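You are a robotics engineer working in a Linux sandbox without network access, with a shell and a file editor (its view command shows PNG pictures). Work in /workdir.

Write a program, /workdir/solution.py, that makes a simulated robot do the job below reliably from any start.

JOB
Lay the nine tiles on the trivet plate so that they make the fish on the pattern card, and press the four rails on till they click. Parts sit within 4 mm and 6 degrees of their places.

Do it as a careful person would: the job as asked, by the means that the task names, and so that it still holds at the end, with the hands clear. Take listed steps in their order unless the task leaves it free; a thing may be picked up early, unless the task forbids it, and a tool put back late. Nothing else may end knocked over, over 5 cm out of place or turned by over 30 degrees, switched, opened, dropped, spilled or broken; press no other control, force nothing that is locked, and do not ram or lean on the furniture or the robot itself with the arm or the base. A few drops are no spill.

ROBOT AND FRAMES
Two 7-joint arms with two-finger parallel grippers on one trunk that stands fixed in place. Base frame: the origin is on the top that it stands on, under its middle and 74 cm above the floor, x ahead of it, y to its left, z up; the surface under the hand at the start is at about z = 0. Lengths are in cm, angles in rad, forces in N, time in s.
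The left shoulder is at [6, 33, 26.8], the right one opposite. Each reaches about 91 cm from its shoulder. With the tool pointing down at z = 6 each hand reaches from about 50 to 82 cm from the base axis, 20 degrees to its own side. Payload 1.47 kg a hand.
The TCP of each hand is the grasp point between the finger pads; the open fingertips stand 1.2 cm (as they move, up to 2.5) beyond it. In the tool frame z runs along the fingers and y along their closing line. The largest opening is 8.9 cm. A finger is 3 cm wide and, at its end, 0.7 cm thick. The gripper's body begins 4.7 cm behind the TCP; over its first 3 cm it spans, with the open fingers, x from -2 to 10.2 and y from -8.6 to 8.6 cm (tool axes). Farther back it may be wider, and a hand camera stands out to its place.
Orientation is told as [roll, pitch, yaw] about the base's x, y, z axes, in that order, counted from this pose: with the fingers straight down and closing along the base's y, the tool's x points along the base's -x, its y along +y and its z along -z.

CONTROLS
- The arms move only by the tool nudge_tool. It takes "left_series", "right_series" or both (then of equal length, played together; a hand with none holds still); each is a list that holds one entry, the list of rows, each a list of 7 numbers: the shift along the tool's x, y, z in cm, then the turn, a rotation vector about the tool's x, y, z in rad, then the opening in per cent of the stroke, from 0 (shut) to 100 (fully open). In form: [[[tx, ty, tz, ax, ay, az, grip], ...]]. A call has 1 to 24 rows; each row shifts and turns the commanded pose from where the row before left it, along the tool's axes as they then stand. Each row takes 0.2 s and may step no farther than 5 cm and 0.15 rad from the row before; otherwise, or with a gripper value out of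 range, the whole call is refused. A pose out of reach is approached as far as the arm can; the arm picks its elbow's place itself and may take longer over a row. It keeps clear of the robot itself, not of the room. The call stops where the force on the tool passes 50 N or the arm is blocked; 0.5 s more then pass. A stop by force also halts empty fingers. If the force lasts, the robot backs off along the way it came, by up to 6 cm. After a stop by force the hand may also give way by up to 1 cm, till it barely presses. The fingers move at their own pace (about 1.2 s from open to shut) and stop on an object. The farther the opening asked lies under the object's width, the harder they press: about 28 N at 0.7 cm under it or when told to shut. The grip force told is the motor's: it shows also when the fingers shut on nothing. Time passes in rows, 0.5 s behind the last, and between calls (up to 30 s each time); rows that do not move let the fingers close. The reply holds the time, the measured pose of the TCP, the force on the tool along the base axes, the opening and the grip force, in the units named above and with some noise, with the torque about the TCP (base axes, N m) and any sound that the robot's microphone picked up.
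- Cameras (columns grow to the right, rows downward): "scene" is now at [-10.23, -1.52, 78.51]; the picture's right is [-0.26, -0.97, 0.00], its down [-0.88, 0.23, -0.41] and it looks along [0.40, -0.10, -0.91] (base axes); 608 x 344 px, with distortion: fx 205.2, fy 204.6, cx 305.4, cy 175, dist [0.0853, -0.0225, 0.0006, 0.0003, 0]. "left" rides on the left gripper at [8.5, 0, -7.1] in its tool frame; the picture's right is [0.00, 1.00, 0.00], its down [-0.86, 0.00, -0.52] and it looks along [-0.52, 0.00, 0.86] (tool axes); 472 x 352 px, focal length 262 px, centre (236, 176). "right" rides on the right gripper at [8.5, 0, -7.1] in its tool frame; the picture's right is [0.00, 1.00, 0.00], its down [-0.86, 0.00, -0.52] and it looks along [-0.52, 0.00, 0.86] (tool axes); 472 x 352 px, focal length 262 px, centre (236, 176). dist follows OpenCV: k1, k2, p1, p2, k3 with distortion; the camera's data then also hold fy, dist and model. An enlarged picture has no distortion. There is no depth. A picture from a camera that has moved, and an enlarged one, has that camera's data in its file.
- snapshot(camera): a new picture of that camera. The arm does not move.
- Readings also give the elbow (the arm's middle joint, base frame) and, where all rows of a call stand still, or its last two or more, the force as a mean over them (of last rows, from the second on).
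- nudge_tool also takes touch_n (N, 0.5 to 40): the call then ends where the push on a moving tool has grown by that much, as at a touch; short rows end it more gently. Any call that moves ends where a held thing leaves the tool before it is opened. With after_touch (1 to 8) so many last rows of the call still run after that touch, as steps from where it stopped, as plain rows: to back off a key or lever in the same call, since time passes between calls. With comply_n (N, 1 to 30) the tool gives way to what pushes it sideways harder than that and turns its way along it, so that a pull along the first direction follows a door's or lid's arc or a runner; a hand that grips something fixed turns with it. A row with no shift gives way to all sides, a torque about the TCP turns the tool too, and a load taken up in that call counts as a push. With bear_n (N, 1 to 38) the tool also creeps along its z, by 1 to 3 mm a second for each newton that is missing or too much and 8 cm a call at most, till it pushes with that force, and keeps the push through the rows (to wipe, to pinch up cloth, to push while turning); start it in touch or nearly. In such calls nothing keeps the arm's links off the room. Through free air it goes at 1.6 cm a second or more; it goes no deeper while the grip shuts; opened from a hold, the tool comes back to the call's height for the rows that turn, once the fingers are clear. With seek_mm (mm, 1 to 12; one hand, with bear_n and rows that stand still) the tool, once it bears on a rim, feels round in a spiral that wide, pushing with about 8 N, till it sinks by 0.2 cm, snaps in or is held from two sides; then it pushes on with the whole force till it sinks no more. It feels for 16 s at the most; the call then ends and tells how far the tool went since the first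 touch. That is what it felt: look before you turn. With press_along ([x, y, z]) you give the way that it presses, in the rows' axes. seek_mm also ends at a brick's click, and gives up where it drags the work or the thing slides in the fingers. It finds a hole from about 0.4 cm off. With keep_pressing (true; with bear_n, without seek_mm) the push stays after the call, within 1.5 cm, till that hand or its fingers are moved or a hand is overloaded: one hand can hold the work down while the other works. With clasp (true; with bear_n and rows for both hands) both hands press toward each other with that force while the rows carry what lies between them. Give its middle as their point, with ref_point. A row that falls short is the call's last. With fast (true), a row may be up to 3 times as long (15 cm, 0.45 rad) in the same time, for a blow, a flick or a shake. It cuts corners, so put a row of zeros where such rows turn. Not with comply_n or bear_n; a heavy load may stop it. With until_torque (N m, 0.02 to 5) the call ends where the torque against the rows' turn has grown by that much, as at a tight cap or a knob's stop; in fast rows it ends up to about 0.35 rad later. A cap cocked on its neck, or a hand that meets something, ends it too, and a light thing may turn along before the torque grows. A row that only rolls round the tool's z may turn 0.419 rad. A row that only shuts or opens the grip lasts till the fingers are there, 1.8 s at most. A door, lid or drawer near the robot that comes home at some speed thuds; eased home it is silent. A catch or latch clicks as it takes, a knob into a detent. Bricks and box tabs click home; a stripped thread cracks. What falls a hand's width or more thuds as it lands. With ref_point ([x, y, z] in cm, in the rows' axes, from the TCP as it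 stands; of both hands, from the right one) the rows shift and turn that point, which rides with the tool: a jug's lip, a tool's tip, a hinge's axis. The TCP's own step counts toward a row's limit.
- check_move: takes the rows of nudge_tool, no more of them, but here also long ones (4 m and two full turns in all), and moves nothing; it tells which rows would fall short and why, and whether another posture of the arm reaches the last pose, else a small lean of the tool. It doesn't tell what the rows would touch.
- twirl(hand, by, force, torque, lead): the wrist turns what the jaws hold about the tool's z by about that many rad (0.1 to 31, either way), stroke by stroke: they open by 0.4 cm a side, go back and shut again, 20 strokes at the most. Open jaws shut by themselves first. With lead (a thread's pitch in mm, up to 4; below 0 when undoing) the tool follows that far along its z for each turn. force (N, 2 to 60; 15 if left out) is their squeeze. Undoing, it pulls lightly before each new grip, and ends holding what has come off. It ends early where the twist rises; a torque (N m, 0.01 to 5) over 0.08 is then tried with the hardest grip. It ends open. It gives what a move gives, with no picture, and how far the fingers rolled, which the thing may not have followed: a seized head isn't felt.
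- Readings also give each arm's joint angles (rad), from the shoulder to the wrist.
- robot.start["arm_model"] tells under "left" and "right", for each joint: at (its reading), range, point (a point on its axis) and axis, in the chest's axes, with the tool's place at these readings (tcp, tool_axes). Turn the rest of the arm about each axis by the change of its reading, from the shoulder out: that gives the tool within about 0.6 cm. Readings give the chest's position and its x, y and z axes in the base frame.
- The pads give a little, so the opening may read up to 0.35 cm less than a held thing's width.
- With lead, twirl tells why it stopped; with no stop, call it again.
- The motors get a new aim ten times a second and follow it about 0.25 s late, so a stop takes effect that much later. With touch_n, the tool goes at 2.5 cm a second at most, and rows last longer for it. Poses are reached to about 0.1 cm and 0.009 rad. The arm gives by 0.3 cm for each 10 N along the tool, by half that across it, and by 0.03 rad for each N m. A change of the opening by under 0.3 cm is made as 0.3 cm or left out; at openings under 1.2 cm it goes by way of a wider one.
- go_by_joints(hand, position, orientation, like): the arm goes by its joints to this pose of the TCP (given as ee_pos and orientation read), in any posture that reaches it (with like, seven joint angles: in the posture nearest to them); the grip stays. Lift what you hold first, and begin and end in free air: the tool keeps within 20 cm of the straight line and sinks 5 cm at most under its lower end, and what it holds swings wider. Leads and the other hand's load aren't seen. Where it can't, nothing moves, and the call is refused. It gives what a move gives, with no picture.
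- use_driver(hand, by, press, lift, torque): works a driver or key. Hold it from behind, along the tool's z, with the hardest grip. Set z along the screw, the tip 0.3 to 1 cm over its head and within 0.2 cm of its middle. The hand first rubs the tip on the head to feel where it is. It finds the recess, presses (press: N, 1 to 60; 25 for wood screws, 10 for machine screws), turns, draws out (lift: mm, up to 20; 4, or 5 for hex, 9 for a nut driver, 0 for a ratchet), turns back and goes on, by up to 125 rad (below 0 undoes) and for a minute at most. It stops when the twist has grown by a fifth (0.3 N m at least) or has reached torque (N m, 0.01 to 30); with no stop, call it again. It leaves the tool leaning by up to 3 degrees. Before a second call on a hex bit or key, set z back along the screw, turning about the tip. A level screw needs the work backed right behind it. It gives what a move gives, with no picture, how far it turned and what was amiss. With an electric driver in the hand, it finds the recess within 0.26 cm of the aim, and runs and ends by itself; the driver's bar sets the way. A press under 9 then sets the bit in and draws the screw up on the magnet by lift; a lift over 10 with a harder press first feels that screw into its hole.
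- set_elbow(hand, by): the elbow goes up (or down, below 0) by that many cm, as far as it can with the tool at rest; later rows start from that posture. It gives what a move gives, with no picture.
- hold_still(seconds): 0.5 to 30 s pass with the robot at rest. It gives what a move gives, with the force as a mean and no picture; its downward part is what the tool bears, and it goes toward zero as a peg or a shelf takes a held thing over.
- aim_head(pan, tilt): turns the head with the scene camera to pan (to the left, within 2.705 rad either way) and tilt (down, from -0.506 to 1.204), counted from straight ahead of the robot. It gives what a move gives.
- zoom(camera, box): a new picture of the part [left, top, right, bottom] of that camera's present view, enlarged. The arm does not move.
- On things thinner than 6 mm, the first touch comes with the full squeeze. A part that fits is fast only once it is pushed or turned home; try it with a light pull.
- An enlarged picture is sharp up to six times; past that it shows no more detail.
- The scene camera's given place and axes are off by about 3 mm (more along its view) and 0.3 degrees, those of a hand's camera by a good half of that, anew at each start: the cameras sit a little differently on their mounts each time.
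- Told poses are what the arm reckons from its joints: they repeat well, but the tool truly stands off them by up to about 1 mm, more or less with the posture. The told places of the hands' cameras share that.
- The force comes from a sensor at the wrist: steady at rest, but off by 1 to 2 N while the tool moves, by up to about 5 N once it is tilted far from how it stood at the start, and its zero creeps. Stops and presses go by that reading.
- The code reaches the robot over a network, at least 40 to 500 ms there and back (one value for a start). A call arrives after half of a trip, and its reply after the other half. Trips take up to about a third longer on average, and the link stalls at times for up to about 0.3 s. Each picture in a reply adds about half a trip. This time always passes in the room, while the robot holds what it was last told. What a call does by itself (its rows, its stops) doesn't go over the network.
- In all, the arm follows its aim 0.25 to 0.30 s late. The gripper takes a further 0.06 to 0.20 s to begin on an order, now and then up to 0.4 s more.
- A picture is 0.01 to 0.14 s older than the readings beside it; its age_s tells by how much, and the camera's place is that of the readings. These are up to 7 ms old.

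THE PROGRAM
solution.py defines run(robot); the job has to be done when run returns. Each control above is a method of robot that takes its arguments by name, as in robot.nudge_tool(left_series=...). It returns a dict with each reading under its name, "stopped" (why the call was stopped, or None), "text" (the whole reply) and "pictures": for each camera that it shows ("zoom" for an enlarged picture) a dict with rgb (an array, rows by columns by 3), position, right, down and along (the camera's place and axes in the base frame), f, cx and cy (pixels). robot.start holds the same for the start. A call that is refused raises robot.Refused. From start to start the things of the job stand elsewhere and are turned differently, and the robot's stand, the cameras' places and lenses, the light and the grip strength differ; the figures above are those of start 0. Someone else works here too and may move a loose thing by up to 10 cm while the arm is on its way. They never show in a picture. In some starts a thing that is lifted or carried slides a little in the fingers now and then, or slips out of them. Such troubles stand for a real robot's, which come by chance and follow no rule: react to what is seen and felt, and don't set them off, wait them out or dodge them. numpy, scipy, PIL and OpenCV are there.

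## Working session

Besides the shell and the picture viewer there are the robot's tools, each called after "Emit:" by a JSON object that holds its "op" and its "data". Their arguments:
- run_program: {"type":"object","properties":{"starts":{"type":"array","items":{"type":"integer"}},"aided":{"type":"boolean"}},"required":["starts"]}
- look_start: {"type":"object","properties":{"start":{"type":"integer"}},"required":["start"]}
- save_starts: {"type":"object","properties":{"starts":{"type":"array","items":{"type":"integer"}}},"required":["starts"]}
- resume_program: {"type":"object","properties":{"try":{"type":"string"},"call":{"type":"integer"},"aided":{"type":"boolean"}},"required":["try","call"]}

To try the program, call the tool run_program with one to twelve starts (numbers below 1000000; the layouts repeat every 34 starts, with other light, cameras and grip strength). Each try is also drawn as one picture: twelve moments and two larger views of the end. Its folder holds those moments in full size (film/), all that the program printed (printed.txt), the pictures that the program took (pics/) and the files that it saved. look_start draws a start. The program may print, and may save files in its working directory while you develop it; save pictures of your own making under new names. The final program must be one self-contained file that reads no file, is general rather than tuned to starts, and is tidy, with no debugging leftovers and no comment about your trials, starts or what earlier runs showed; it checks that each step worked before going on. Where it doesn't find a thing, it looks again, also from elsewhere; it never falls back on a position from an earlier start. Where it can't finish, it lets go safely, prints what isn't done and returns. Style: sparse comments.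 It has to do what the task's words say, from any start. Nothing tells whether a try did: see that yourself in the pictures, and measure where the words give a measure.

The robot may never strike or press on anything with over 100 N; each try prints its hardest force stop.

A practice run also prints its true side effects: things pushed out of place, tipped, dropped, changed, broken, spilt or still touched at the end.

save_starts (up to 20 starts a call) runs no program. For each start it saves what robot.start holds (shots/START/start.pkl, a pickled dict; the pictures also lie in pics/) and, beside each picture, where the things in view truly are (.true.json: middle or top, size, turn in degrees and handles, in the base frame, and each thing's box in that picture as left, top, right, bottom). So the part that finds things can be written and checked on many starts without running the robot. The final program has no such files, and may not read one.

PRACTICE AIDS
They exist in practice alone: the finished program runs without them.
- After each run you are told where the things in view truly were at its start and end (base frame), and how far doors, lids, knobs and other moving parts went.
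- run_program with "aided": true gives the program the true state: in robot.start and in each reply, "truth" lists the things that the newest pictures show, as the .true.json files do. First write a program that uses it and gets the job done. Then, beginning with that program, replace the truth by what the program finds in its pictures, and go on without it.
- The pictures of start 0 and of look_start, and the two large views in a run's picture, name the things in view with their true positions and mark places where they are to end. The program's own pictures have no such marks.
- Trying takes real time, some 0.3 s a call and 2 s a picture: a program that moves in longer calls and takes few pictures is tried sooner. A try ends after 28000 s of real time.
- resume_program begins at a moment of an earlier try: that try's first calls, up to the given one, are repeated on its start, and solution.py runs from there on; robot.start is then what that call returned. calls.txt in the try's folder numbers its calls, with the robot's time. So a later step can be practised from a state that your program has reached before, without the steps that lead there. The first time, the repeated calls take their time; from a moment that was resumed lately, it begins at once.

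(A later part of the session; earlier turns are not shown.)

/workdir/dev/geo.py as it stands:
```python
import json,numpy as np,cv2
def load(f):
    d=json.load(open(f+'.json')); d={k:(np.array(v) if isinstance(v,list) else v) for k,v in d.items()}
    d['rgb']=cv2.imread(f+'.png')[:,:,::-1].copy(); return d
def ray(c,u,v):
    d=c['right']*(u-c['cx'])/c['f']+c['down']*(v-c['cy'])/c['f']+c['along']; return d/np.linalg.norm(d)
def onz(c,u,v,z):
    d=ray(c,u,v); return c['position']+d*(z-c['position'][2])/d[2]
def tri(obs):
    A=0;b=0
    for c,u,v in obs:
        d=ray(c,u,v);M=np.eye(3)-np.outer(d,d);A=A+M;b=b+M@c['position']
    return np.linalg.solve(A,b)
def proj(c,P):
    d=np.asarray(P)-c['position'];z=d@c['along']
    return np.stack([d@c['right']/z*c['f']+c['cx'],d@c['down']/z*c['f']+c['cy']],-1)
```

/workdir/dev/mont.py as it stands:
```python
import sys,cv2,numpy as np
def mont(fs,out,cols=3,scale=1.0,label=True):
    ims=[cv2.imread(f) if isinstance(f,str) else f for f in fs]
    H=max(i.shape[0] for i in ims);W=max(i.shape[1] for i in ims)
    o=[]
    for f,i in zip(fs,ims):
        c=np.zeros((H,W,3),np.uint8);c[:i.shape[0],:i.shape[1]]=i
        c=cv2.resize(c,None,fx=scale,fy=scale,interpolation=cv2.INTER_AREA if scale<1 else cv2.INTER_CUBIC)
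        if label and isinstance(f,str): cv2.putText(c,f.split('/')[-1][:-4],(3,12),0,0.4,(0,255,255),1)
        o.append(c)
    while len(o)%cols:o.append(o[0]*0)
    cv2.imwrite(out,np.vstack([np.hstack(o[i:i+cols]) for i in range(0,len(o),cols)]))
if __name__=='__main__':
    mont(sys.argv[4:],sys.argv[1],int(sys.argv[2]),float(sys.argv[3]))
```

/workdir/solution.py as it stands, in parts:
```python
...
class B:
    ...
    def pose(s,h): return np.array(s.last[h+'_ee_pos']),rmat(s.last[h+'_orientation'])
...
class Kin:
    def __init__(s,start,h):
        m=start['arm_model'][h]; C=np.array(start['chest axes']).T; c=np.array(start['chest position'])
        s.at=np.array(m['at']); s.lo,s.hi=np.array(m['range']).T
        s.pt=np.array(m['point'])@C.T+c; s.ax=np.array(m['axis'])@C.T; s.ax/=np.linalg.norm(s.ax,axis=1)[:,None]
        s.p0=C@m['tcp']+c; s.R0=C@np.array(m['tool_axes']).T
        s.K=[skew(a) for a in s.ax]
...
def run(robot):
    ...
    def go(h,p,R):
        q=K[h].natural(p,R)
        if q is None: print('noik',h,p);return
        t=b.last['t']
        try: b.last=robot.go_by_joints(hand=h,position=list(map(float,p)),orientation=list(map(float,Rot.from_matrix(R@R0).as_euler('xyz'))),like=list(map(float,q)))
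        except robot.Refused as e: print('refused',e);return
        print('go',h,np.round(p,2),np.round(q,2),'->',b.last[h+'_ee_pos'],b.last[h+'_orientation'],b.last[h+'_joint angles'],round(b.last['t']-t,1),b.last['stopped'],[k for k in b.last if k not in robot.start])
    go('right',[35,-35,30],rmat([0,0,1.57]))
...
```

View /workdir/tmp/m.png

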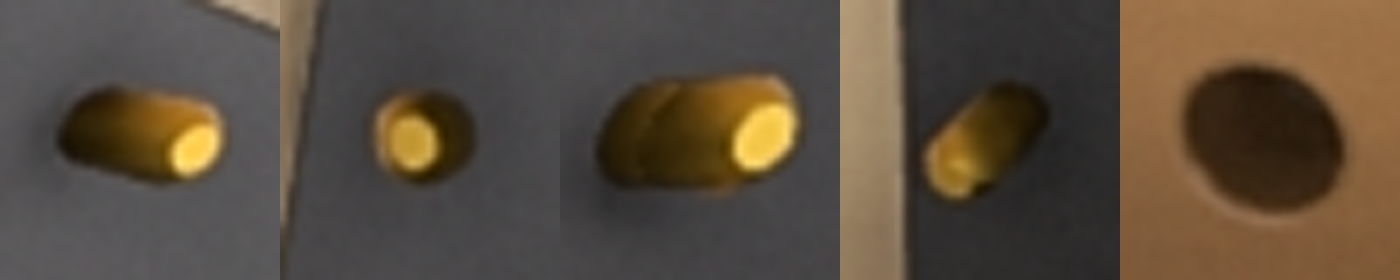

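```bash
cd /workdir; mkdir -p src
cat > src/10_motion.py <<'E'
"""Lays the nine tiles on the trivet plate after the pattern card and presses the four rails on."""
import itertools

import cv2
import numpy as np
from scipy import ndimage
from scipy.optimize import least_squares
from scipy.spatial import ConvexHull
from scipy.spatial.transform import Rotation

HANDS = ("left", "right")
DOWN = np.diag([-1.0, 1.0, -1.0])
UP = np.array([0.0, 0.0, 1.0])
STROKE = 8.89
CAMERA_AT = np.array([8.5, 0.0, -7.1])
CAMERA_TILT = 0.543

CARD_LEAN = np.radians(30)
CARD_FOOT, CARD_HALF, CARD_TOP, CARD_BACK = -9.9, 21.0, 27.0, 10.0


def wrap(a):
    return (a + np.pi) % (2 * np.pi) - np.pi


def unit(a):
    return np.array([np.cos(a), np.sin(a)])


def turn2(a):
    return np.array([[np.cos(a), -np.sin(a)], [np.sin(a), np.cos(a)]])


def turn3(a):
    return Rotation.from_rotvec([0, 0, a]).as_matrix()


def compose(a, b):
    """Planar pose b, given in the frame a, in the frame that a is given in."""
    return np.r_[a[:2] + turn2(a[2]) @ np.asarray(b[:2]), wrap(a[2] + b[2])]


def relative(a, b):
    return np.r_[turn2(-a[2]) @ (np.asarray(b[:2]) - a[:2]), wrap(b[2] - a[2])]


def tool_axes(yaw, pitch=0.0):
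    """Tool axes for a yaw about the vertical and a pitch about the closing line."""
    yaw, pitch = np.broadcast_arrays(yaw, pitch)
    angles = np.stack([pitch.ravel(), yaw.ravel()], 1)
    return (Rotation.from_euler("yz", angles).as_matrix() @ DOWN).reshape(yaw.shape + (3, 3))


def tip_length(opening):
    """How far the fingertips stand beyond the TCP."""
    return float(np.interp(opening, [0, 0.8, 2.1, 3.6, 5.0, 6.2, 7.6, 8.9],
                           [2.44, 2.48, 2.51, 2.45, 2.27, 2.05, 1.69, 1.19]))


def box_distance(d):
    return np.linalg.norm(np.maximum(d, 0), axis=-1) + np.minimum(d.max(-1), 0)


def segment_distance(points, a, b):
    ab = b - a
    t = np.clip((points - a) @ ab / max(ab @ ab, 1e-9), 0, 1)
    return np.linalg.norm(points - a - t[..., None] * ab, axis=-1)


def gripper_balls(opening):
    """Balls (x, y, z, radius) in the tool frame that cover the gripper and its camera."""
    knuckle = np.interp(opening, [0, 2.7, 5.5, 8.9], [5.2, 6.5, 7.6, 8.7])
    knuckle_z = np.interp(opening, [0, 2.7, 5.5, 8.9], [-4.0, -4.6, -5.4, -6.9])
    tip = tip_length(opening)
    balls = [(9.4, 0, -8.1, 2.3), (6.2, 0, -10.5, 1.0), (-4.2, 0, -9.0, 1.9), (-4.2, 0, -10.8, 1.9),
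             (0, 0, -16.5, 4.1), (0, 0, -19.5, 4.3), (0, 0, -24.0, 4.8), (0, 0, -27.0, 4.8), (0, -4.2, -16.7, 1.5)]
    for s in (-1, 1):
        balls += [(0, s * (knuckle - 0.9), knuckle_z, 1.2), (0, s * (opening / 2 + 1.0), tip - 4.0, 1.7),
                  (0, s * (opening / 2 + 0.5), tip - 1.4, 1.5), (0, s * 2.0, -9.0, 3.3), (0, s * 1.3, -13.0, 3.8)]
        balls += [(x, s * y, -5.9, 1.4) for x in (-1.5, 1.5) for y in (1.3, 3.8)]
    return np.array(balls, float)


class Arm:
    """Kinematics of one arm, for many postures at once."""

    def __init__(self, start, hand):
        model = start["arm_model"][hand]
        chest, origin = np.array(start["chest axes"]).T, np.array(start["chest position"])
        self.zero = np.array(model["at"])
        self.low, self.high = np.array(model["range"]).T
        self.points = np.array(model["point"]) @ chest.T + origin
        axes = np.array(model["axis"]) @ chest.T
        self.axes = axes / np.linalg.norm(axes, axis=1)[:, None]
        self.cross = np.array([np.cross(np.eye(3), a) for a in self.axes])
        self.tcp = chest @ model["tcp"] + origin
        self.tool = Rotation.from_matrix(chest @ np.array(model["tool_axes"]).T).as_matrix()
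        self.base = self.points[0, :2]
        self.sense = np.sign(self.axes[0, 2])

    def forward(self, q):
        q = np.atleast_2d(q)
        d = (q - self.zero)[..., None, None]
        steps = np.eye(3) + np.sin(d) * self.cross + (1 - np.cos(d)) * (self.cross @ self.cross)
        R, t = np.tile(np.eye(3), (len(q), 1, 1)), np.zeros((len(q), 3))
        points, axes = np.empty((2, len(q), 7, 3))
        for i in range(7):
            points[:, i], axes[:, i] = R @ self.points[i] + t, R @ self.axes[i]
            R = R @ steps[:, i]
            t = points[:, i] - R @ self.points[i]
        return R @ self.tcp + t, R @ self.tool, points, axes

    def inverse(self, q, p, R, rounds):
        """Least joint motion from q toward the poses; also tells which were reached."""
        for k in range(rounds + 1):
            at, axes_now, points, axes = self.forward(q)
            turn = Rotation.from_matrix(R @ axes_now.transpose(0, 2, 1)).as_rotvec()
            error = np.concatenate([(p - at) / 30, turn], 1)
            if k == rounds or np.abs(error).max() < 5e-4:
                return q, np.abs(error).max(1) < 4e-3
            J = np.concatenate([np.cross(axes, at[:, None] - points) / 30, axes], 2)
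            JJ = J.transpose(0, 2, 1) @ J + 5e-4 * np.eye(6)
            dq = (J @ np.linalg.solve(JJ, error[..., None]))[..., 0]
            dq *= np.minimum(1, 0.5 / (np.abs(dq).max(1, keepdims=True) + 1e-9))
            q = np.clip(q + dq, self.low + 0.03, self.high - 0.03)

    def postures(self, p, R):
        """Distinct postures that reach a pose."""
        offset = p[:2] - self.base
        azimuth = self.sense * np.arctan2(offset[1], offset[0])
        lean = np.interp(np.linalg.norm(offset), [25, 45, 75], [-0.4, 0.2, 1.0])
        seeds = [(azimuth, lean, 0, 2.0, 0, 1.0, 0)]
        seeds += [(azimuth + s * u, side, -s * u, 2.0, 0, 1.0, 0) for s in (-1, 1)
                  for u, side in ((0.4, lean), (0.8, lean), (0.5, 0.6), (1.0, 0.5), (1.0, 1.0), (1.5, 0.4), (1.5, 0.9))]
        q = np.array(seeds, float)
        q[:, 0] = np.clip(wrap(q[:, 0]), -3, 3)
        twist = self.forward(q)[1].transpose(0, 2, 1) @ R
        roll = np.arctan2(twist[:, 1, 0] - twist[:, 0, 1], twist[:, 0, 0] + twist[:, 1, 1])
        q[:, 6] = roll * np.sign(self.axes[6] @ self.tool[:, 2])
        other = q[np.abs(q[:, 6]) > 2.0] * [1, 1, 1, 1, 1, 1, -1]
        q, reached = self.inverse(np.vstack([q, other]), p, R, 25)
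        found = []
        for one in q[reached]:
            if all(np.abs(one - f).max() > 0.2 for f in found):
                found.append(one)
        return np.array(found).reshape(-1, 7)

    def strain(self, q):
        """Grows toward the joints' ends, with a swung elbow and with a stretched arm."""
        margin = np.minimum(q - self.low, self.high - q)
        return (8 * np.maximum(0.3 - margin, 0).sum(-1) + 0.8 * np.abs(q[..., 4])
                + 0.15 * np.abs(q[..., 2]) + 4 * np.maximum(0.9 - q[..., 3], 0))

    def bones(self, q):
        """The links as (from, to, radius), and the tool's pose."""
        p, R, points, axes = self.forward(q)
        shoulder, elbow, wrist = points[:, 0], points[:, 3], points[:, 4]
        along = axes[:, 4] * np.sign(((wrist - elbow) * axes[:, 4]).sum(1, keepdims=True))
        bend = wrist - 30 * along
        return [(shoulder, elbow, 10.5), (elbow, bend, 10.5), (bend, wrist - 9 * along, 7.0),
                (wrist - 9 * along, wrist, 7.0), (wrist, p - 22 * R[:, :, 2], 5.0)], p, R


class Room:
    """What the arms have to keep clear of: the card, the wall behind it, the camera post and each other."""

    def __init__(self, start):
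        self.arms = {h: Arm(start, h) for h in HANDS}
        self.joints = {h: np.array(start[h + "_joint angles"]) for h in HANDS}
        self.card = None

    def card_distance(self, points):
        local = (points[..., :2] - self.card[:2]) @ turn2(self.card[2])
        front = (CARD_FOOT - local[..., 1]) * np.cos(CARD_LEAN) + points[..., 2] * np.sin(CARD_LEAN)
        face = np.maximum(front, points[..., 2] - CARD_TOP)
        card = box_distance(np.stack([face, np.abs(local[..., 0]) - CARD_HALF], -1))
        wall = CARD_BACK - 0.08 * np.abs(local[..., 0]) - local[..., 1]
        return np.minimum(card, wall)

    @staticmethod
    def post_distance(points):
        foot = box_distance(np.stack([np.linalg.norm(points[..., :2], axis=-1) - 5.0, points[..., 2] - 4.2], -1))
        bracket = box_distance(np.abs(points - [-3.1, 0, 8.9]) - [10.8, 2.7, 1.2])
        neck = segment_distance(points, np.array([0, 0, 5.0]), np.array([0, 0, 6.0])) - 3.5
        pole = segment_distance(points, np.array([0, 0, 10.0]), np.array([-16.0, 0, 72])) - 2.2
        head = np.linalg.norm(points - [-14, 0, 78], axis=-1) - 10
        return np.minimum.reduce([foot, bracket, neck, pole, head])

    def clearance(self, hand, q, opening, load=None):
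        """Free space round the arm in each posture: to the room, and to the robot itself."""
        bones, p, R = self.arms[hand].bones(q)
        links = np.stack([a + t * (b - a) for a, b, _ in bones for t in (0.33, 0.67, 1.0)], 1)
        link_radii = np.repeat([r for _, _, r in bones], 3)
        balls = gripper_balls(opening)
        if load is not None:
            balls = np.vstack([balls, load])
        tool = p[:, None] + balls[:, :3] @ R.transpose(0, 2, 1)
        points, radii = np.concatenate([links, tool], 1), np.r_[link_radii, balls[:, 3]]
        room = (links[..., 2] - link_radii - 2).min(1)
        if self.card is not None:
            room = np.minimum(room, (self.card_distance(points) - radii).min(1))
        body = self.post_distance(points)
        for h, arm in self.arms.items():
            column = segment_distance(points, np.r_[arm.base, 0], np.r_[arm.base, 27]) - 6.3
            if h == hand:
                column[:, :8] = np.inf
            else:
                others, tcp, axes = arm.bones(self.joints[h])
                others.append((tcp - 20 * axes[:, :, 2], tcp - 6 * axes[:, :, 2], 11.0))
                for a, b, r in others:
                    column = np.minimum(column, segment_distance(points, a[0], b[0]) - r)
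            body = np.minimum(body, column)
        body = (body - radii).min(1)
        shoulder, upper = bones[0][0][:, None], (bones[0][1] - bones[0][0])[:, None]
        for t in (0.0, 0.5):
            gaps = np.linalg.norm(tool - shoulder - t * upper, axis=-1) - balls[:, 3] - 8.0
            body = np.minimum(body, gaps.min(1))
        return room, body
E
cat > tmp/t1.py <<'E'
import pickle,time,sys
exec(open('src/10_motion.py').read())
np.set_printoptions(precision=2,suppress=True,linewidth=150)
st=pickle.load(open('shots/4/start.pkl','rb'))
room=Room(st);room.card=np.array([61.1,3,np.radians(-89)])
for h in HANDS:
    a=room.arms[h];print(a.forward(room.joints[h])[0],room.clearance(h,room.joints[h],8.9))
t=time.time()
for p,y in[([33,3,3.],0),([33,3,3.],1.57),([12.1,-.5,3],np.radians(49))]:
    q=room.arms['right'].postures(np.array(p),tool_axes(y));r,b=room.clearance('right',q,6.2)
    print(np.c_[q,room.arms['right'].strain(q),r,b])
print(time.time()-t)
# min-norm emulation against the logged spin
q=np.array([[0.543,-0.209,0.009,2.676,0.005,0.677,2.117]]);a=room.arms['right'];p=a.forward(q)[0]
for k in range(7): q,ok=a.inverse(q,p,tool_axes(1.571-.14*(k+1)),3);print(q,ok)
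E
python3 tmp/t1.py
```

```text
[[38.93 31.58 28.2 ]] (array([20.67]), array([15.11]))
[[38.69 -6.29 34.25]] (array([24.11]), array([17.87]))
[[ 0.93  0.29 -0.    2.32 -0.    0.53 -2.21  0.   15.38 13.63]
 [ 0.58  0.31  0.34  2.32 -0.2   0.54 -2.07  0.21 15.38 13.63]
 [ 0.28  0.37  0.63  2.31 -0.4   0.57 -1.93  0.41 15.38 13.63]
 [ 0.03  0.47  0.88  2.29 -0.62  0.64 -1.77  0.63 15.38 13.63]
 [ 1.28  0.31 -0.34  2.32  0.2   0.54 -2.36  0.21 15.38 13.63]
 [ 1.58  0.37 -0.63  2.31  0.4   0.57 -2.5   0.41 15.38 13.63]
 [ 1.83  0.47 -0.88  2.29  0.62  0.64 -2.66  0.63 15.38  9.46]]
[[ 0.93  0.29 -0.    2.32 -0.    0.53  2.5   0.   12.32 13.69]
 [ 0.58  0.31  0.34  2.32 -0.2   0.54  2.64  0.21 12.32 13.69]
 [ 0.28  0.37  0.63  2.31 -0.4   0.57  2.79  0.68 12.32 13.69]
 [ 0.03  0.47  0.88  2.29 -0.62  0.64  2.94  2.14 12.32 13.69]
 [ 1.28  0.31 -0.34  2.32  0.2   0.54  2.36  0.21 12.32 13.69]
 [ 1.58  0.37 -0.63  2.31  0.4   0.57  2.21  0.41 12.32 13.68]
 [ 1.83  0.47 -0.88  2.29  0.62  0.64  2.05  0.63 12.32  9.46]]
[[ 1.39 -0.01 -0.    2.75 -0.    0.4  -2.61  0.   18.   -0.85]
 [ 0.96 -0.01  0.42  2.75  0.01  0.4  -2.62  0.07 18.   -0.85]
 [ 0.54 -0.02  0.85  2.75  0.03  0.4  -2.63  0.15 18.   -0.85]
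 [ 0.2  -0.03  1.2   2.75  0.07  0.4  -2.66  0.24 18.   -0.85]
 [-0.6   0.03  1.98  2.75 -0.06  0.4  -2.57  0.35 18.   -0.85]
 [-0.29  0.11  1.62  2.74 -0.28  0.42 -2.41  0.47 18.   -0.85]
 [ 1.81 -0.01 -0.42  2.75 -0.01  0.4  -2.6   0.07 18.   -0.85]
 [ 2.23 -0.02 -0.85  2.75 -0.03  0.4  -2.59  0.15 18.   -0.85]
 [ 2.57 -0.03 -1.2   2.75 -0.07  0.4  -2.56  0.24 18.   -0.85]
 [ 3.02  0.25 -1.53  2.72  0.57  0.48 -3.02  4.99 18.   -0.85]
 [ 3.02  0.48 -1.5   2.68  0.9   0.62  3.02  5.26 18.   -0.76]]
0.022159814834594727
[[ 0.53 -0.21  0.03  2.68  0.01  0.67  2.26]] [ True]
[[ 0.51 -0.21  0.04  2.68  0.01  0.67  2.39]] [ True]
[[ 0.49 -0.21  0.06  2.68  0.02  0.67  2.53]] [ True]
[[ 0.48 -0.21  0.08  2.68  0.03  0.67  2.66]] [ True]
[[ 0.46 -0.21  0.09  2.68  0.03  0.67  2.8 ]] [ True]
[[ 0.45 -0.21  0.11  2.68  0.04  0.67  2.94]] [ True]
[[ 0.42 -0.21  0.14  2.68  0.05  0.67  3.02]] [False]
```

```bash
cd /workdir; cat > src/30_rig.py <<'E'


class Setback(Exception):
    """A step did not work out; the caller may try it another way."""


class Rig:
    """The robot's controls, with poses as arrays and moves checked against the room."""

    def __init__(self, robot):
        self.robot = robot
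        self.room = Room(robot.start)
        self.state = dict(robot.start)
        self.reply = robot.start
        self.grip = {h: 100.0 for h in HANDS}
        self.mount = {h: np.zeros(6) for h in HANDS}

    def call(self, name, **arguments):
        try:
            self.reply = getattr(self.robot, name)(**arguments)
        except self.robot.Refused as refusal:
            raise Setback(f"{name} refused: {refusal}") from None
        self.state.update(self.reply)
        for h in HANDS:
            self.room.joints[h] = np.array(self.state[h + "_joint angles"])
        return self.reply

    def pose(self, hand):
        R = Rotation.from_euler("xyz", self.state[hand + "_orientation"]).as_matrix() @ DOWN
        return np.array(self.state[hand + "_ee_pos"]), R

    def opening(self, hand):
        return self.state[hand + "_opening"]

    def rows(self, hand, poses, step, turn=0.14):
        p, R = self.pose(hand)
        rows = []
        for goal, axes in poses:
            twist = Rotation.from_matrix(R.T @ axes).as_rotvec()
            n = int(np.ceil(max(np.linalg.norm(goal - p) / step, np.linalg.norm(twist) / turn, 1e-6)))
            for _ in range(n):
                rows.append([*map(float, R.T @ (goal - p) / n), *map(float, twist / n), self.grip[hand]])
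                R = R @ Rotation.from_rotvec(twist / n).as_matrix()
            p = goal
        return rows

    def nudge(self, hand, rows, **options):
        """Plays the rows; returns why they were stopped, if they were."""
        for i in range(0, len(rows), 24):
            if self.call("nudge_tool", **{hand + "_series": [rows[i:i + 24]]}, **options)["stopped"]:
                return self.reply["stopped"]
        return None

    def glide(self, hand, poses, step=4.0, **options):
        return self.nudge(hand, self.rows(hand, poses, step), **options)

    def shift(self, hand, by, step=4.0, **options):
        p, R = self.pose(hand)
        return self.glide(hand, [(p + by, R)], step, **options)

    def set_opening(self, hand, opening):
        self.grip[hand] = float(np.clip(100 * opening / STROKE, 0, 100))
        self.nudge(hand, [[0, 0, 0, 0, 0, 0, self.grip[hand]]])

    def travel(self, hand, goal, load=None):
        """Goes by the joints to a posture, on a way that is clear."""
        arm = self.room.arms[hand]
        way = self.find_way(hand, self.room.joints[hand], goal, load)
        for a, b in zip(way, way[1:]):
            for q in self.split_leg(arm, a, b):
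                p, R = (v[0] for v in arm.forward(q)[:2])
                angles = Rotation.from_matrix(R @ DOWN).as_euler("xyz")
                self.call("go_by_joints", hand=hand, position=p.tolist(), orientation=angles.tolist(), like=q.tolist())
                if self.reply["stopped"] or np.linalg.norm(self.pose(hand)[0] - p) > 1.5:
                    raise Setback(f"the {hand} arm was held up: {self.reply['stopped']}")

    def split_leg(self, arm, a, b):
        t = np.linspace(0, 1, 9)[:, None]
        p = arm.forward(a + t * (b - a))[0]
        if segment_distance(p, p[0], p[-1]).max() < 12 and p[:, 2].min() > min(p[0, 2], p[-1, 2]) - 3:
            return [b]
        return self.split_leg(arm, a, (a + b) / 2) + self.split_leg(arm, (a + b) / 2, b)

    def find_way(self, hand, start, goal, load):
        arm, opening = self.room.arms[hand], self.opening(hand)
        ends = np.array([start, goal])
        p, R = arm.forward(ends)[:2]
        needs = [min(want, c.min() - 0.3) for want, c in zip((3.0, 2.0), self.room.clearance(hand, ends, opening, load))]
        floor = min(9.0, p[:, 2].min() - 0.7)

        def clear(a, b):
            q = np.linspace(a, b, 4 + int(np.abs(b - a).max() / 0.05))
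            at, axes = arm.forward(q)[:2]
            room, body = self.room.clearance(hand, q, opening, load)
            return (room.min() > needs[0] and body.min() > needs[1] and at[:, 2].min() > floor
                    and axes[:, 2, 2].max() < -0.5)

        if clear(start, goal):
            return [start, goal]
        nodes = [start, goal]
        for rise in (10, 24):
            q, reached = arm.inverse(ends, p + rise * UP, R, 15)
            nodes += list(q[reached])
        random = np.random.default_rng(0)
        for attempt in range(4):
            for _ in range(8 * attempt):
                q = start + random.uniform(-0.1, 1.1, 7) * (goal - start) + random.normal(0, 0.2, 7)
                q = np.clip(q - [0, random.uniform(0, 0.8), 0, 0, 0, 0, 0], arm.low + 0.1, arm.high - 0.1)
                at, axes = arm.forward(q)[:2]
                if at[0, 2] > 15 and axes[0, 2, 2] < -0.5:
                    nodes.append(q)
            ways, queue = {0: [start]}, [0]
            for i in queue:
                for j in range(1, len(nodes)):
                    if j not in ways and clear(nodes[i], nodes[j]):
                        ways[j] = ways[i] + [nodes[j]]
                        queue.append(j)
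                        if j == 1:
                            return ways[1]
        raise Setback(f"no clear way for the {hand} arm")

    def best_posture(self, hand, poses, margin=2.5):
        """The easiest clear posture for any of the poses, or None."""
        arm = self.room.arms[hand]
        q = np.vstack([arm.postures(p, R) for p, R in poses])
        if not len(q):
            return None
        room, body = self.room.clearance(hand, q, self.opening(hand))
        cost = arm.strain(q) + 0.1 * np.abs(q - self.room.joints[hand]).sum(1)
        cost[(room < margin) | (body < margin)] = np.inf
        return q[cost.argmin()] if np.isfinite(cost.min()) else None

    def park(self, hand):
        """Folds the arm up high over its base, turned away from the other arm as far as the wall allows."""
        arm = self.room.arms[hand]
        outward = np.sign(arm.base[1])
        for azimuth in outward * np.radians([60, 75, 45, 90, 105, 120, 135, 30, 150, 15, 0, -20, -40]):
            p = np.r_[arm.base + 32 * unit(azimuth), 42]
            q = self.best_posture(hand, [(p, tool_axes(azimuth + s * np.pi / 2)) for s in (-1, 1)], margin=6.0)
            if q is not None:
                if np.linalg.norm(self.pose(hand)[0] - p) > 3:
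                    self.travel(hand, q)
                return
E
cat > dev/e4.py <<'E'
def run(robot):
    import json,time
    rig=Rig(robot); truth={}
    def note():
        for t in rig.state.get('truth',[]): truth[(t['name'],tuple(t['centre']))]=t
    note()
    c=[t for t in truth.values() if t['name']=='pattern card'][0]
    rig.call('nudge_tool',**{h+'_series':[[[0,0,-(46-rig.pose(h)[0][2])/6,0,0,0,100]]*6] for h in HANDS})
    rig.call('aim_head',pan=0.0,tilt=1.15)
    rig.call('zoom',camera='scene',box=[152,10,456,182]);note()
    rig.room.card=np.array([*c['centre'][:2],np.radians(c['yaw'])])
    for h in HANDS:
        try: rig.park(h)
        except Setback as e: print('park',h,e)
        print('parked',h,rig.pose(h)[0])
    for b in([100,55,310,174],[298,55,508,174],[100,160,310,279],[298,160,508,279]):
        rig.call('zoom',camera='scene',box=b);note()
    cam=rig.reply['pictures']['zoom']
    d=np.r_[rig.room.card[:2]+turn2(rig.room.card[2])@[0,-3],13]-cam['position']
    u,v=305+205*(d@cam['right'])/(d@cam['along']),175+205*(d@cam['down'])/(d@cam['along'])
    rig.call('zoom',camera='scene',box=[int(u-65),max(0,int(v-37)),int(u+65),max(0,int(v-37))+74])
    for h in HANDS:
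        arm=rig.room.arms[h];o=np.sign(arm.base[1])
        for az,r in((45,36),(90,32)):
            t=arm.base+r*unit(o*np.radians(az))
            poses=[]
            for yaw in np.radians([0,90,180,270])+o*np.radians(az):
                R=tool_axes(yaw,CAMERA_TILT);poses.append((np.r_[t,44]-R@CAMERA_AT,R))
            q=rig.best_posture(h,poses,5)
            if q is None: print('no view',h,az);continue
            try: rig.travel(h,q); rig.call('snapshot',camera=h);note()
            except Setback as e: print('view',h,e)
        try: rig.park(h)
        except Setback as e: print('park',h,e)
    print(len(truth))
    json.dump(list(truth.values()),open('truth.json','w'))
E
cat src/10_motion.py src/30_rig.py dev/e4.py > solution.py
```

```text
(no output)
```

Emit:
{"op": "run_program", "data": {"starts": [0,1,3], "aided": true}}

```text
start 0: the program ran to its end; ended at 17 s after 14 calls; force stops 0; side effects: none; picture: runs/007_start0/film.png
truly, at the start (base frame, cm): trivet plate middle [30.7, -26.0, 1.0], turned 136.0 degrees; sgraffito tile middle [50.3, -41.4, 0.6], turned 135.0 degrees; sgraffito tile middle [-6.6, -6.4, 0.6], turned 109.0 degrees; sgraffito tile middle [6.1, -9.2, 0.6], turned 139.0 degrees; sgraffito tile middle [59.5, -47.5, 0.6], turned 56.0 degrees; sgraffito tile middle [12.9, -19.7, 0.6], turned -97.0 degrees; sgraffito tile middle [49.1, -14.2, 0.6], turned 87.0 degrees; sgraffito tile middle [54.2, -33.3, 0.6], turned 93.0 degrees; sgraffito tile middle [23.0, -8.1, 0.6], turned -120.0 degrees; sgraffito tile middle [37.8, -2.9, 0.6], turned -107.0 degrees; long rail middle [14.5, 19.2, 0.6], turned 3.0 degrees; short rail middle [27.0, 7.9, 0.6], turned 102.0 degrees; long rail middle [63.7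, -33.0, 0.6], turned -46.0 degrees; short rail middle [72.9, -22.8, 0.6], turned 140.0 degrees; pattern card middle [60.0, 3.4, 13.3], turned -45.0 degrees
truly, at the end (base frame, cm): trivet plate middle [30.7, -26.0, 1.0], turned 136.0 degrees; sgraffito tile middle [50.3, -41.4, 0.6], turned 135.0 degrees; sgraffito tile middle [-6.6, -6.4, 0.6], turned 109.0 degrees; sgraffito tile middle [6.1, -9.2, 0.6], turned 139.0 degrees; sgraffito tile middle [59.5, -47.5, 0.6], turned 56.0 degrees; sgraffito tile middle [12.9, -19.7, 0.6], turned -97.0 degrees; sgraffito tile middle [49.1, -14.2, 0.6], turned 87.0 degrees; sgraffito tile middle [54.2, -33.3, 0.6], turned 93.0 degrees; sgraffito tile middle [23.0, -8.1, 0.6], turned -120.0 degrees; sgraffito tile middle [37.8, -2.9, 0.6], turned -107.0 degrees; long rail middle [14.5, 19.2, 0.6], turned 3.0 degrees; short rail middle [27.0, 7.9, 0.6], turned 102.0 degrees; long rail middle [63.7, -33.0, 0.6], turned -46.0 degrees; short rail middle [72.9, -22.8, 0.6], turned 140.0 degrees; pattern card middle [60.0, 3.4, 13.3], turned -45.0 degrees
park left no clear way for the left arm
parked left [38.79 -5.27 45.98]
parked right [ 21.96 -60.75  42.01]
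no view left 45
no view left 90
park left no clear way for the left arm
15

start 1: the program ran to its end; ended at 15 s after 14 calls; force stops 0; side effects: none; picture: runs/007_start1/film.png
truly, at the start (base frame, cm): trivet plate middle [42.3, 13.6, 1.0], turned -133.0 degrees; sgraffito tile middle [20.2, 24.9, 0.6], turned 56.0 degrees; sgraffito tile middle [55.8, 28.2, 0.6], turned -160.0 degrees; sgraffito tile middle [62.2, 54.4, 0.6], turned 97.0 degrees; sgraffito tile middle [13.6, -0.8, 0.6], turned -6.0 degrees; sgraffito tile middle [47.1, 36.4, 0.6], turned 147.0 degrees; sgraffito tile middle [9.8, 21.8, 0.6], turned 1.0 degrees; sgraffito tile middle [32.4, -17.2, 0.6], turned -172.0 degrees; sgraffito tile middle [37.2, 40.6, 0.6], turned 39.0 degrees; sgraffito tile middle [46.7, 49.0, 0.6], turned -40.0 degrees; long rail middle [68.2, 49.9, 0.6], turned -132.0 degrees; short rail middle [72.1, 37.9, 0.6], turned 4.0 degrees; long rail middle [24.9, -5.3, 0.6], turned 53.0 degrees; short rail middle [33.6, -5.4, 0.6], turned -39.0 degrees; pattern card middle [60.4, -2.3, 13.3], turned -137.0 degrees
truly, at the end (base frame, cm): trivet plate middle [42.3, 13.6, 1.0], turned -133.0 degrees; sgraffito tile middle [20.2, 24.9, 0.6], turned 56.0 degrees; sgraffito tile middle [55.8, 28.2, 0.6], turned -160.0 degrees; sgraffito tile middle [62.2, 54.4, 0.6], turned 97.0 degrees; sgraffito tile middle [13.6, -0.8, 0.6], turned -6.0 degrees; sgraffito tile middle [47.1, 36.4, 0.6], turned 147.0 degrees; sgraffito tile middle [9.8, 21.8, 0.6], turned 1.0 degrees; sgraffito tile middle [32.4, -17.2, 0.6], turned -172.0 degrees; sgraffito tile middle [37.2, 40.6, 0.6], turned 39.0 degrees; sgraffito tile middle [46.7, 49.0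, 0.6], turned -40.0 degrees; long rail middle [68.2, 49.9, 0.6], turned -132.0 degrees; short rail middle [72.1, 37.9, 0.6], turned 4.0 degrees; long rail middle [24.9, -5.3, 0.6], turned 53.0 degrees; short rail middle [33.6, -5.4, 0.6], turned -39.0 degrees; pattern card middle [60.4, -2.3, 13.3], turned -137.0 degrees
parked left [21.91 60.75 42.  ]
park right no clear way for the right arm
parked right [46.16  3.26 45.94]
no view right 45
no view right 90
park right no clear way for the right arm
15

start 3: the program ran to its end; ended at 23 s after 21 calls; force stops 0; side effects: none; picture: runs/007_start3/film.png
truly, at the start (base frame, cm): trivet plate middle [29.8, 26.6, 1.0], turned -92.0 degrees; sgraffito tile middle [22.1, -14.4, 0.6], turned 81.0 degrees; sgraffito tile middle [20.9, 67.4, 0.6], turned 147.0 degrees; sgraffito tile middle [-0.5, 50.7, 0.6], turned -93.0 degrees; sgraffito tile middle [22.5, 0.6, 0.6], turned -69.0 degrees; sgraffito tile middle [19.0, 45.5, 0.6], turned 49.0 degrees; sgraffito tile middle [24.7, 11.1, 0.6], turned 15.0 degrees; sgraffito tile middle [2.5, 12.7, 0.6], turned -31.0 degrees; sgraffito tile middle [29.0, 43.7, 0.6], turned 60.0 degrees; sgraffito tile middle [19.8, 58.2, 0.6], turned 155.0 degrees; long rail middle [47.0, 43.0, 0.6], turned 87.0 degrees; short rail middle [39.1, 46.3, 0.6], turned 28.0 degrees; long rail middle [45.6, -12.6, 0.6], turned -14.0 degrees; short rail middle [42.1, 0.4, 0.6], turned 141.0 degrees; pattern card middle [60.4, 24.8, 13.3], turned -90.0 degrees
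truly, at the end (base frame, cm): trivet plate middle [29.8, 26.6, 1.0], turned -92.0 degrees; sgraffito tile middle [22.1, -14.4, 0.6], turned 81.0 degrees; sgraffito tile middle [20.9, 67.4, 0.6], turned 147.0 degrees; sgraffito tile middle [-0.5, 50.7, 0.6], turned -93.0 degrees; sgraffito tile middle [22.5, 0.6, 0.6], turned -69.0 degrees; sgraffito tile middle [19.0, 45.5, 0.6], turned 49.0 degrees; sgraffito tile middle [24.7, 11.1, 0.6], turned 15.0 degrees; sgraffito tile middle [2.5, 12.7, 0.6], turned -31.0 degrees; sgraffito tile middle [29.0, 43.7, 0.6], turned 60.0 degrees; sgraffito tile middle [19.8, 58.2, 0.6], turned 155.0 degrees; long rail middle [47.0, 43.0, 0.6], turned 87.0 degrees; short rail middle [39.1, 46.3, 0.6], turned 28.0 degrees; long rail middle [45.6, -12.6, 0.6], turned -14.0 degrees; short rail middle [42.1, 0.4, 0.6], turned 141.0 degrees
parked left [21.95 60.79 41.99]
parked right [ 21.95 -60.69  42.  ]
15
```

```bash
cd /workdir; python3 - <<'E'
s=open('src/30_rig.py').read()
i=s.index('    def park(')
s=s[:i]+'''    def park(self, hand):
        """Folds the arm up high over its base, turned away from the other arm as far as the wall allows."""
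        arm = self.room.arms[hand]
        spots = [np.sign(arm.base[1]) * np.radians(a) for a in range(-50, 61, 10)]
        clear = [a for a in spots if self.room.card_distance(np.r_[arm.base + 32 * unit(a), 42]) > 14]
        for azimuth in clear[::-1]:
            p = np.r_[arm.base + 32 * unit(azimuth), 44]
            if np.linalg.norm(self.pose(hand)[0] - p) < 3:
                return
            q = self.best_posture(hand, [(p, tool_axes(azimuth + s * np.pi / 2)) for s in (-1, 1)], margin=5.0)
            if q is not None:
                try:
                    return self.travel(hand, q)
                except Setback:
                    pass
'''
open('src/30_rig.py','w').write(s)
s=open('dev/e4.py').read()
s=s.replace("    print(len(truth))","    print('found',len(truth))")
open('dev/e4.py','w').write(s)
E
cat src/10_motion.py src/30_rig.py dev/e4.py > solution.py
cd runs/007_start3/pics; ls *.png;  python3 ../../../dev/mont.py /workdir/tmp/m.png 3 1 $(ls *.png | sed -n '4,$p')
```

```text
000_left.png
000_right.png
000_scene.png
003_zoom.png
008_zoom.png
009_zoom.png
010_zoom.png
011_zoom.png
012_zoom.png
015_left.png
017_left.png
021_right.png
023_right.png
```

View /workdir/tmp/m.png

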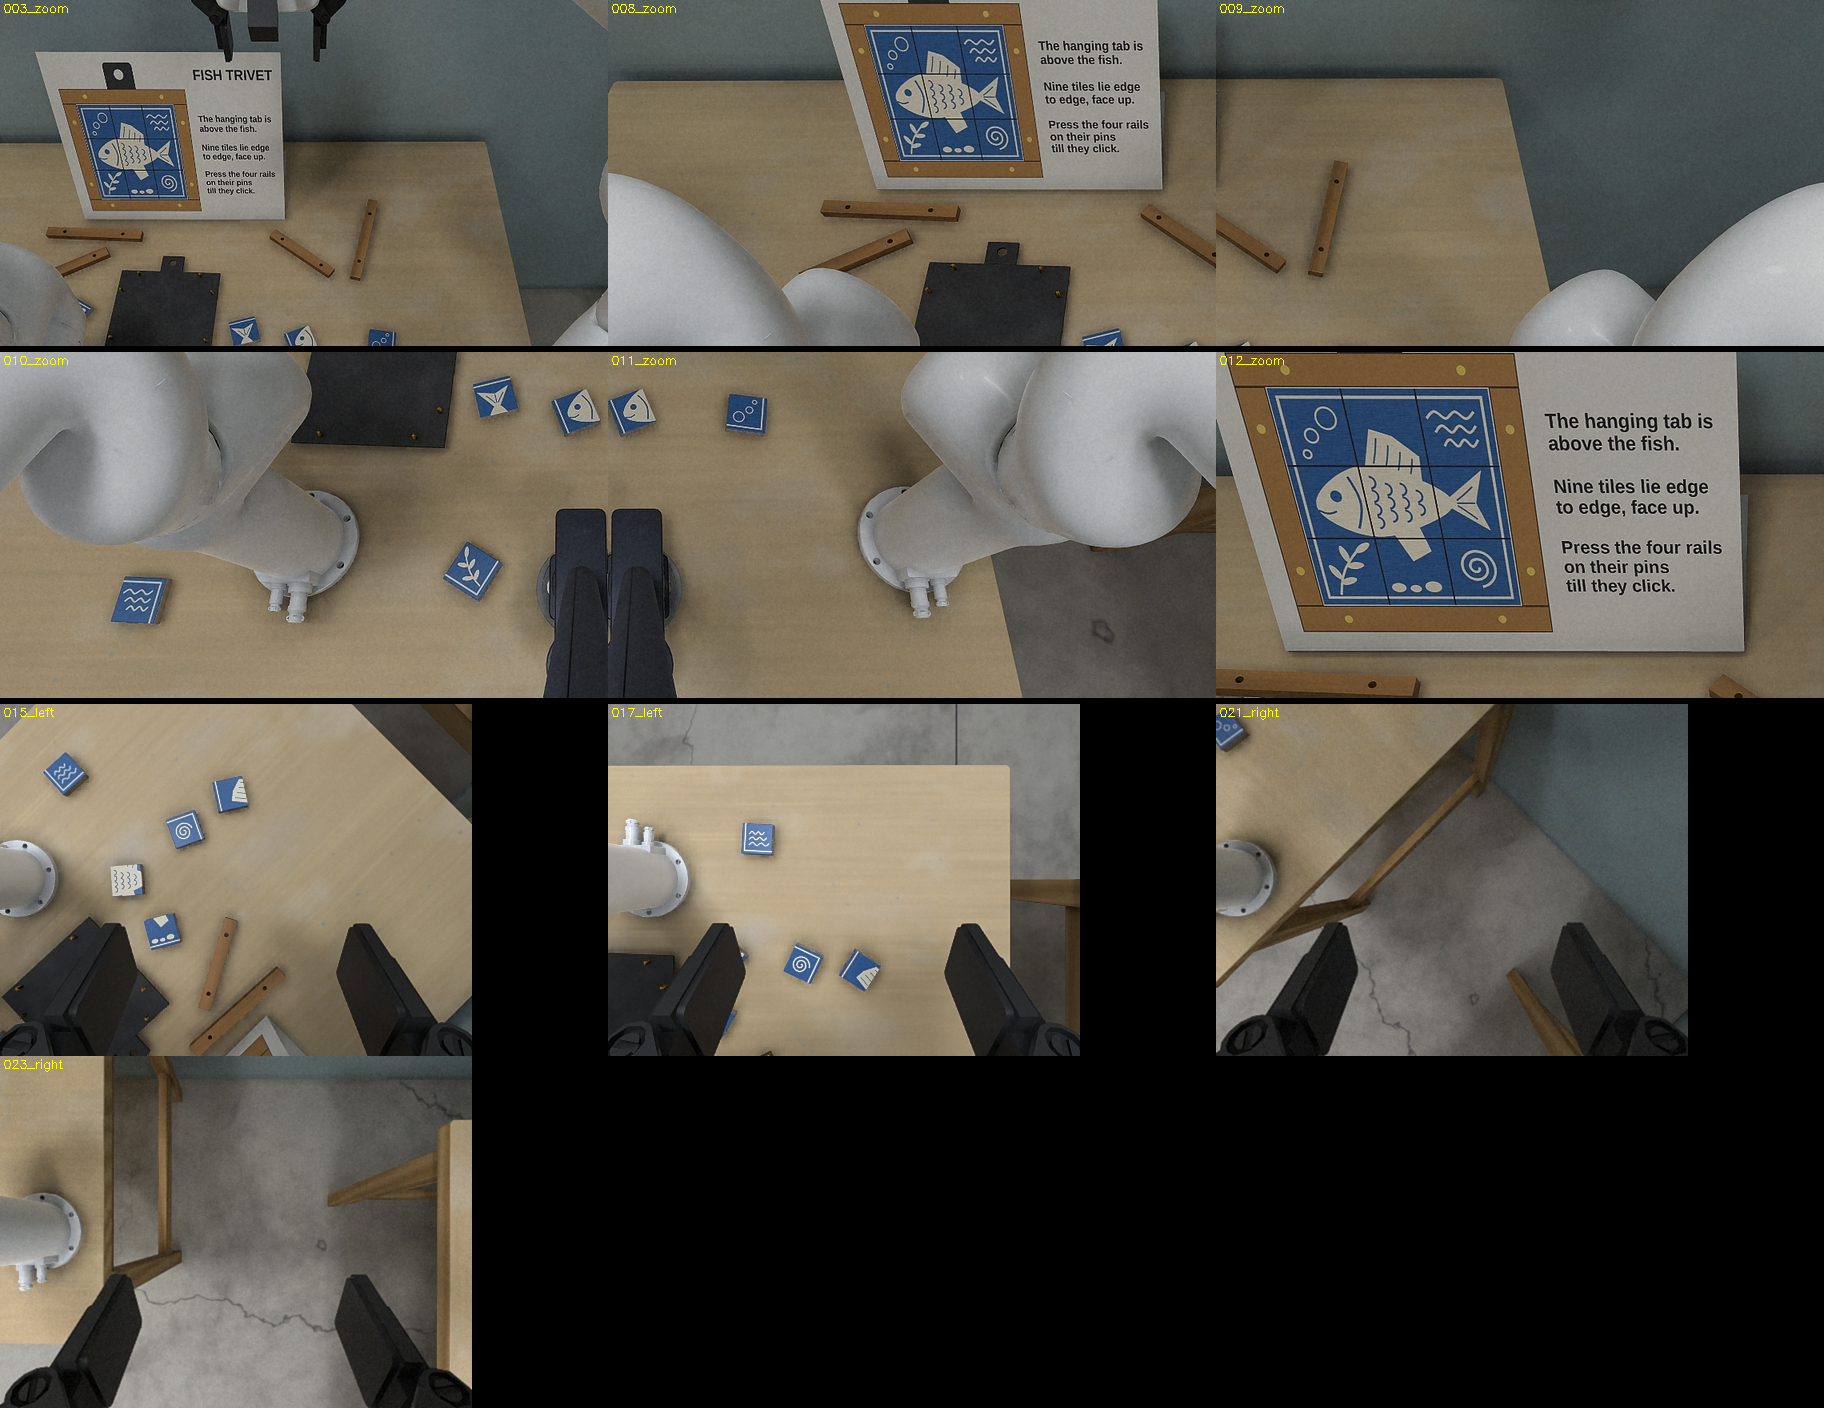

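```bash
cd /workdir; sed -i 's/box=\[int(u-65),max(0,int(v-37)),int(u+65),max(0,int(v-37))+74\]/box=[int(u-75),max(0,int(v-45)),int(u+75),max(0,int(v-45))+85]/' dev/e4.py; cat src/10_motion.py src/30_rig.py dev/e4.py > solution.py
```

```text
(no output)
```

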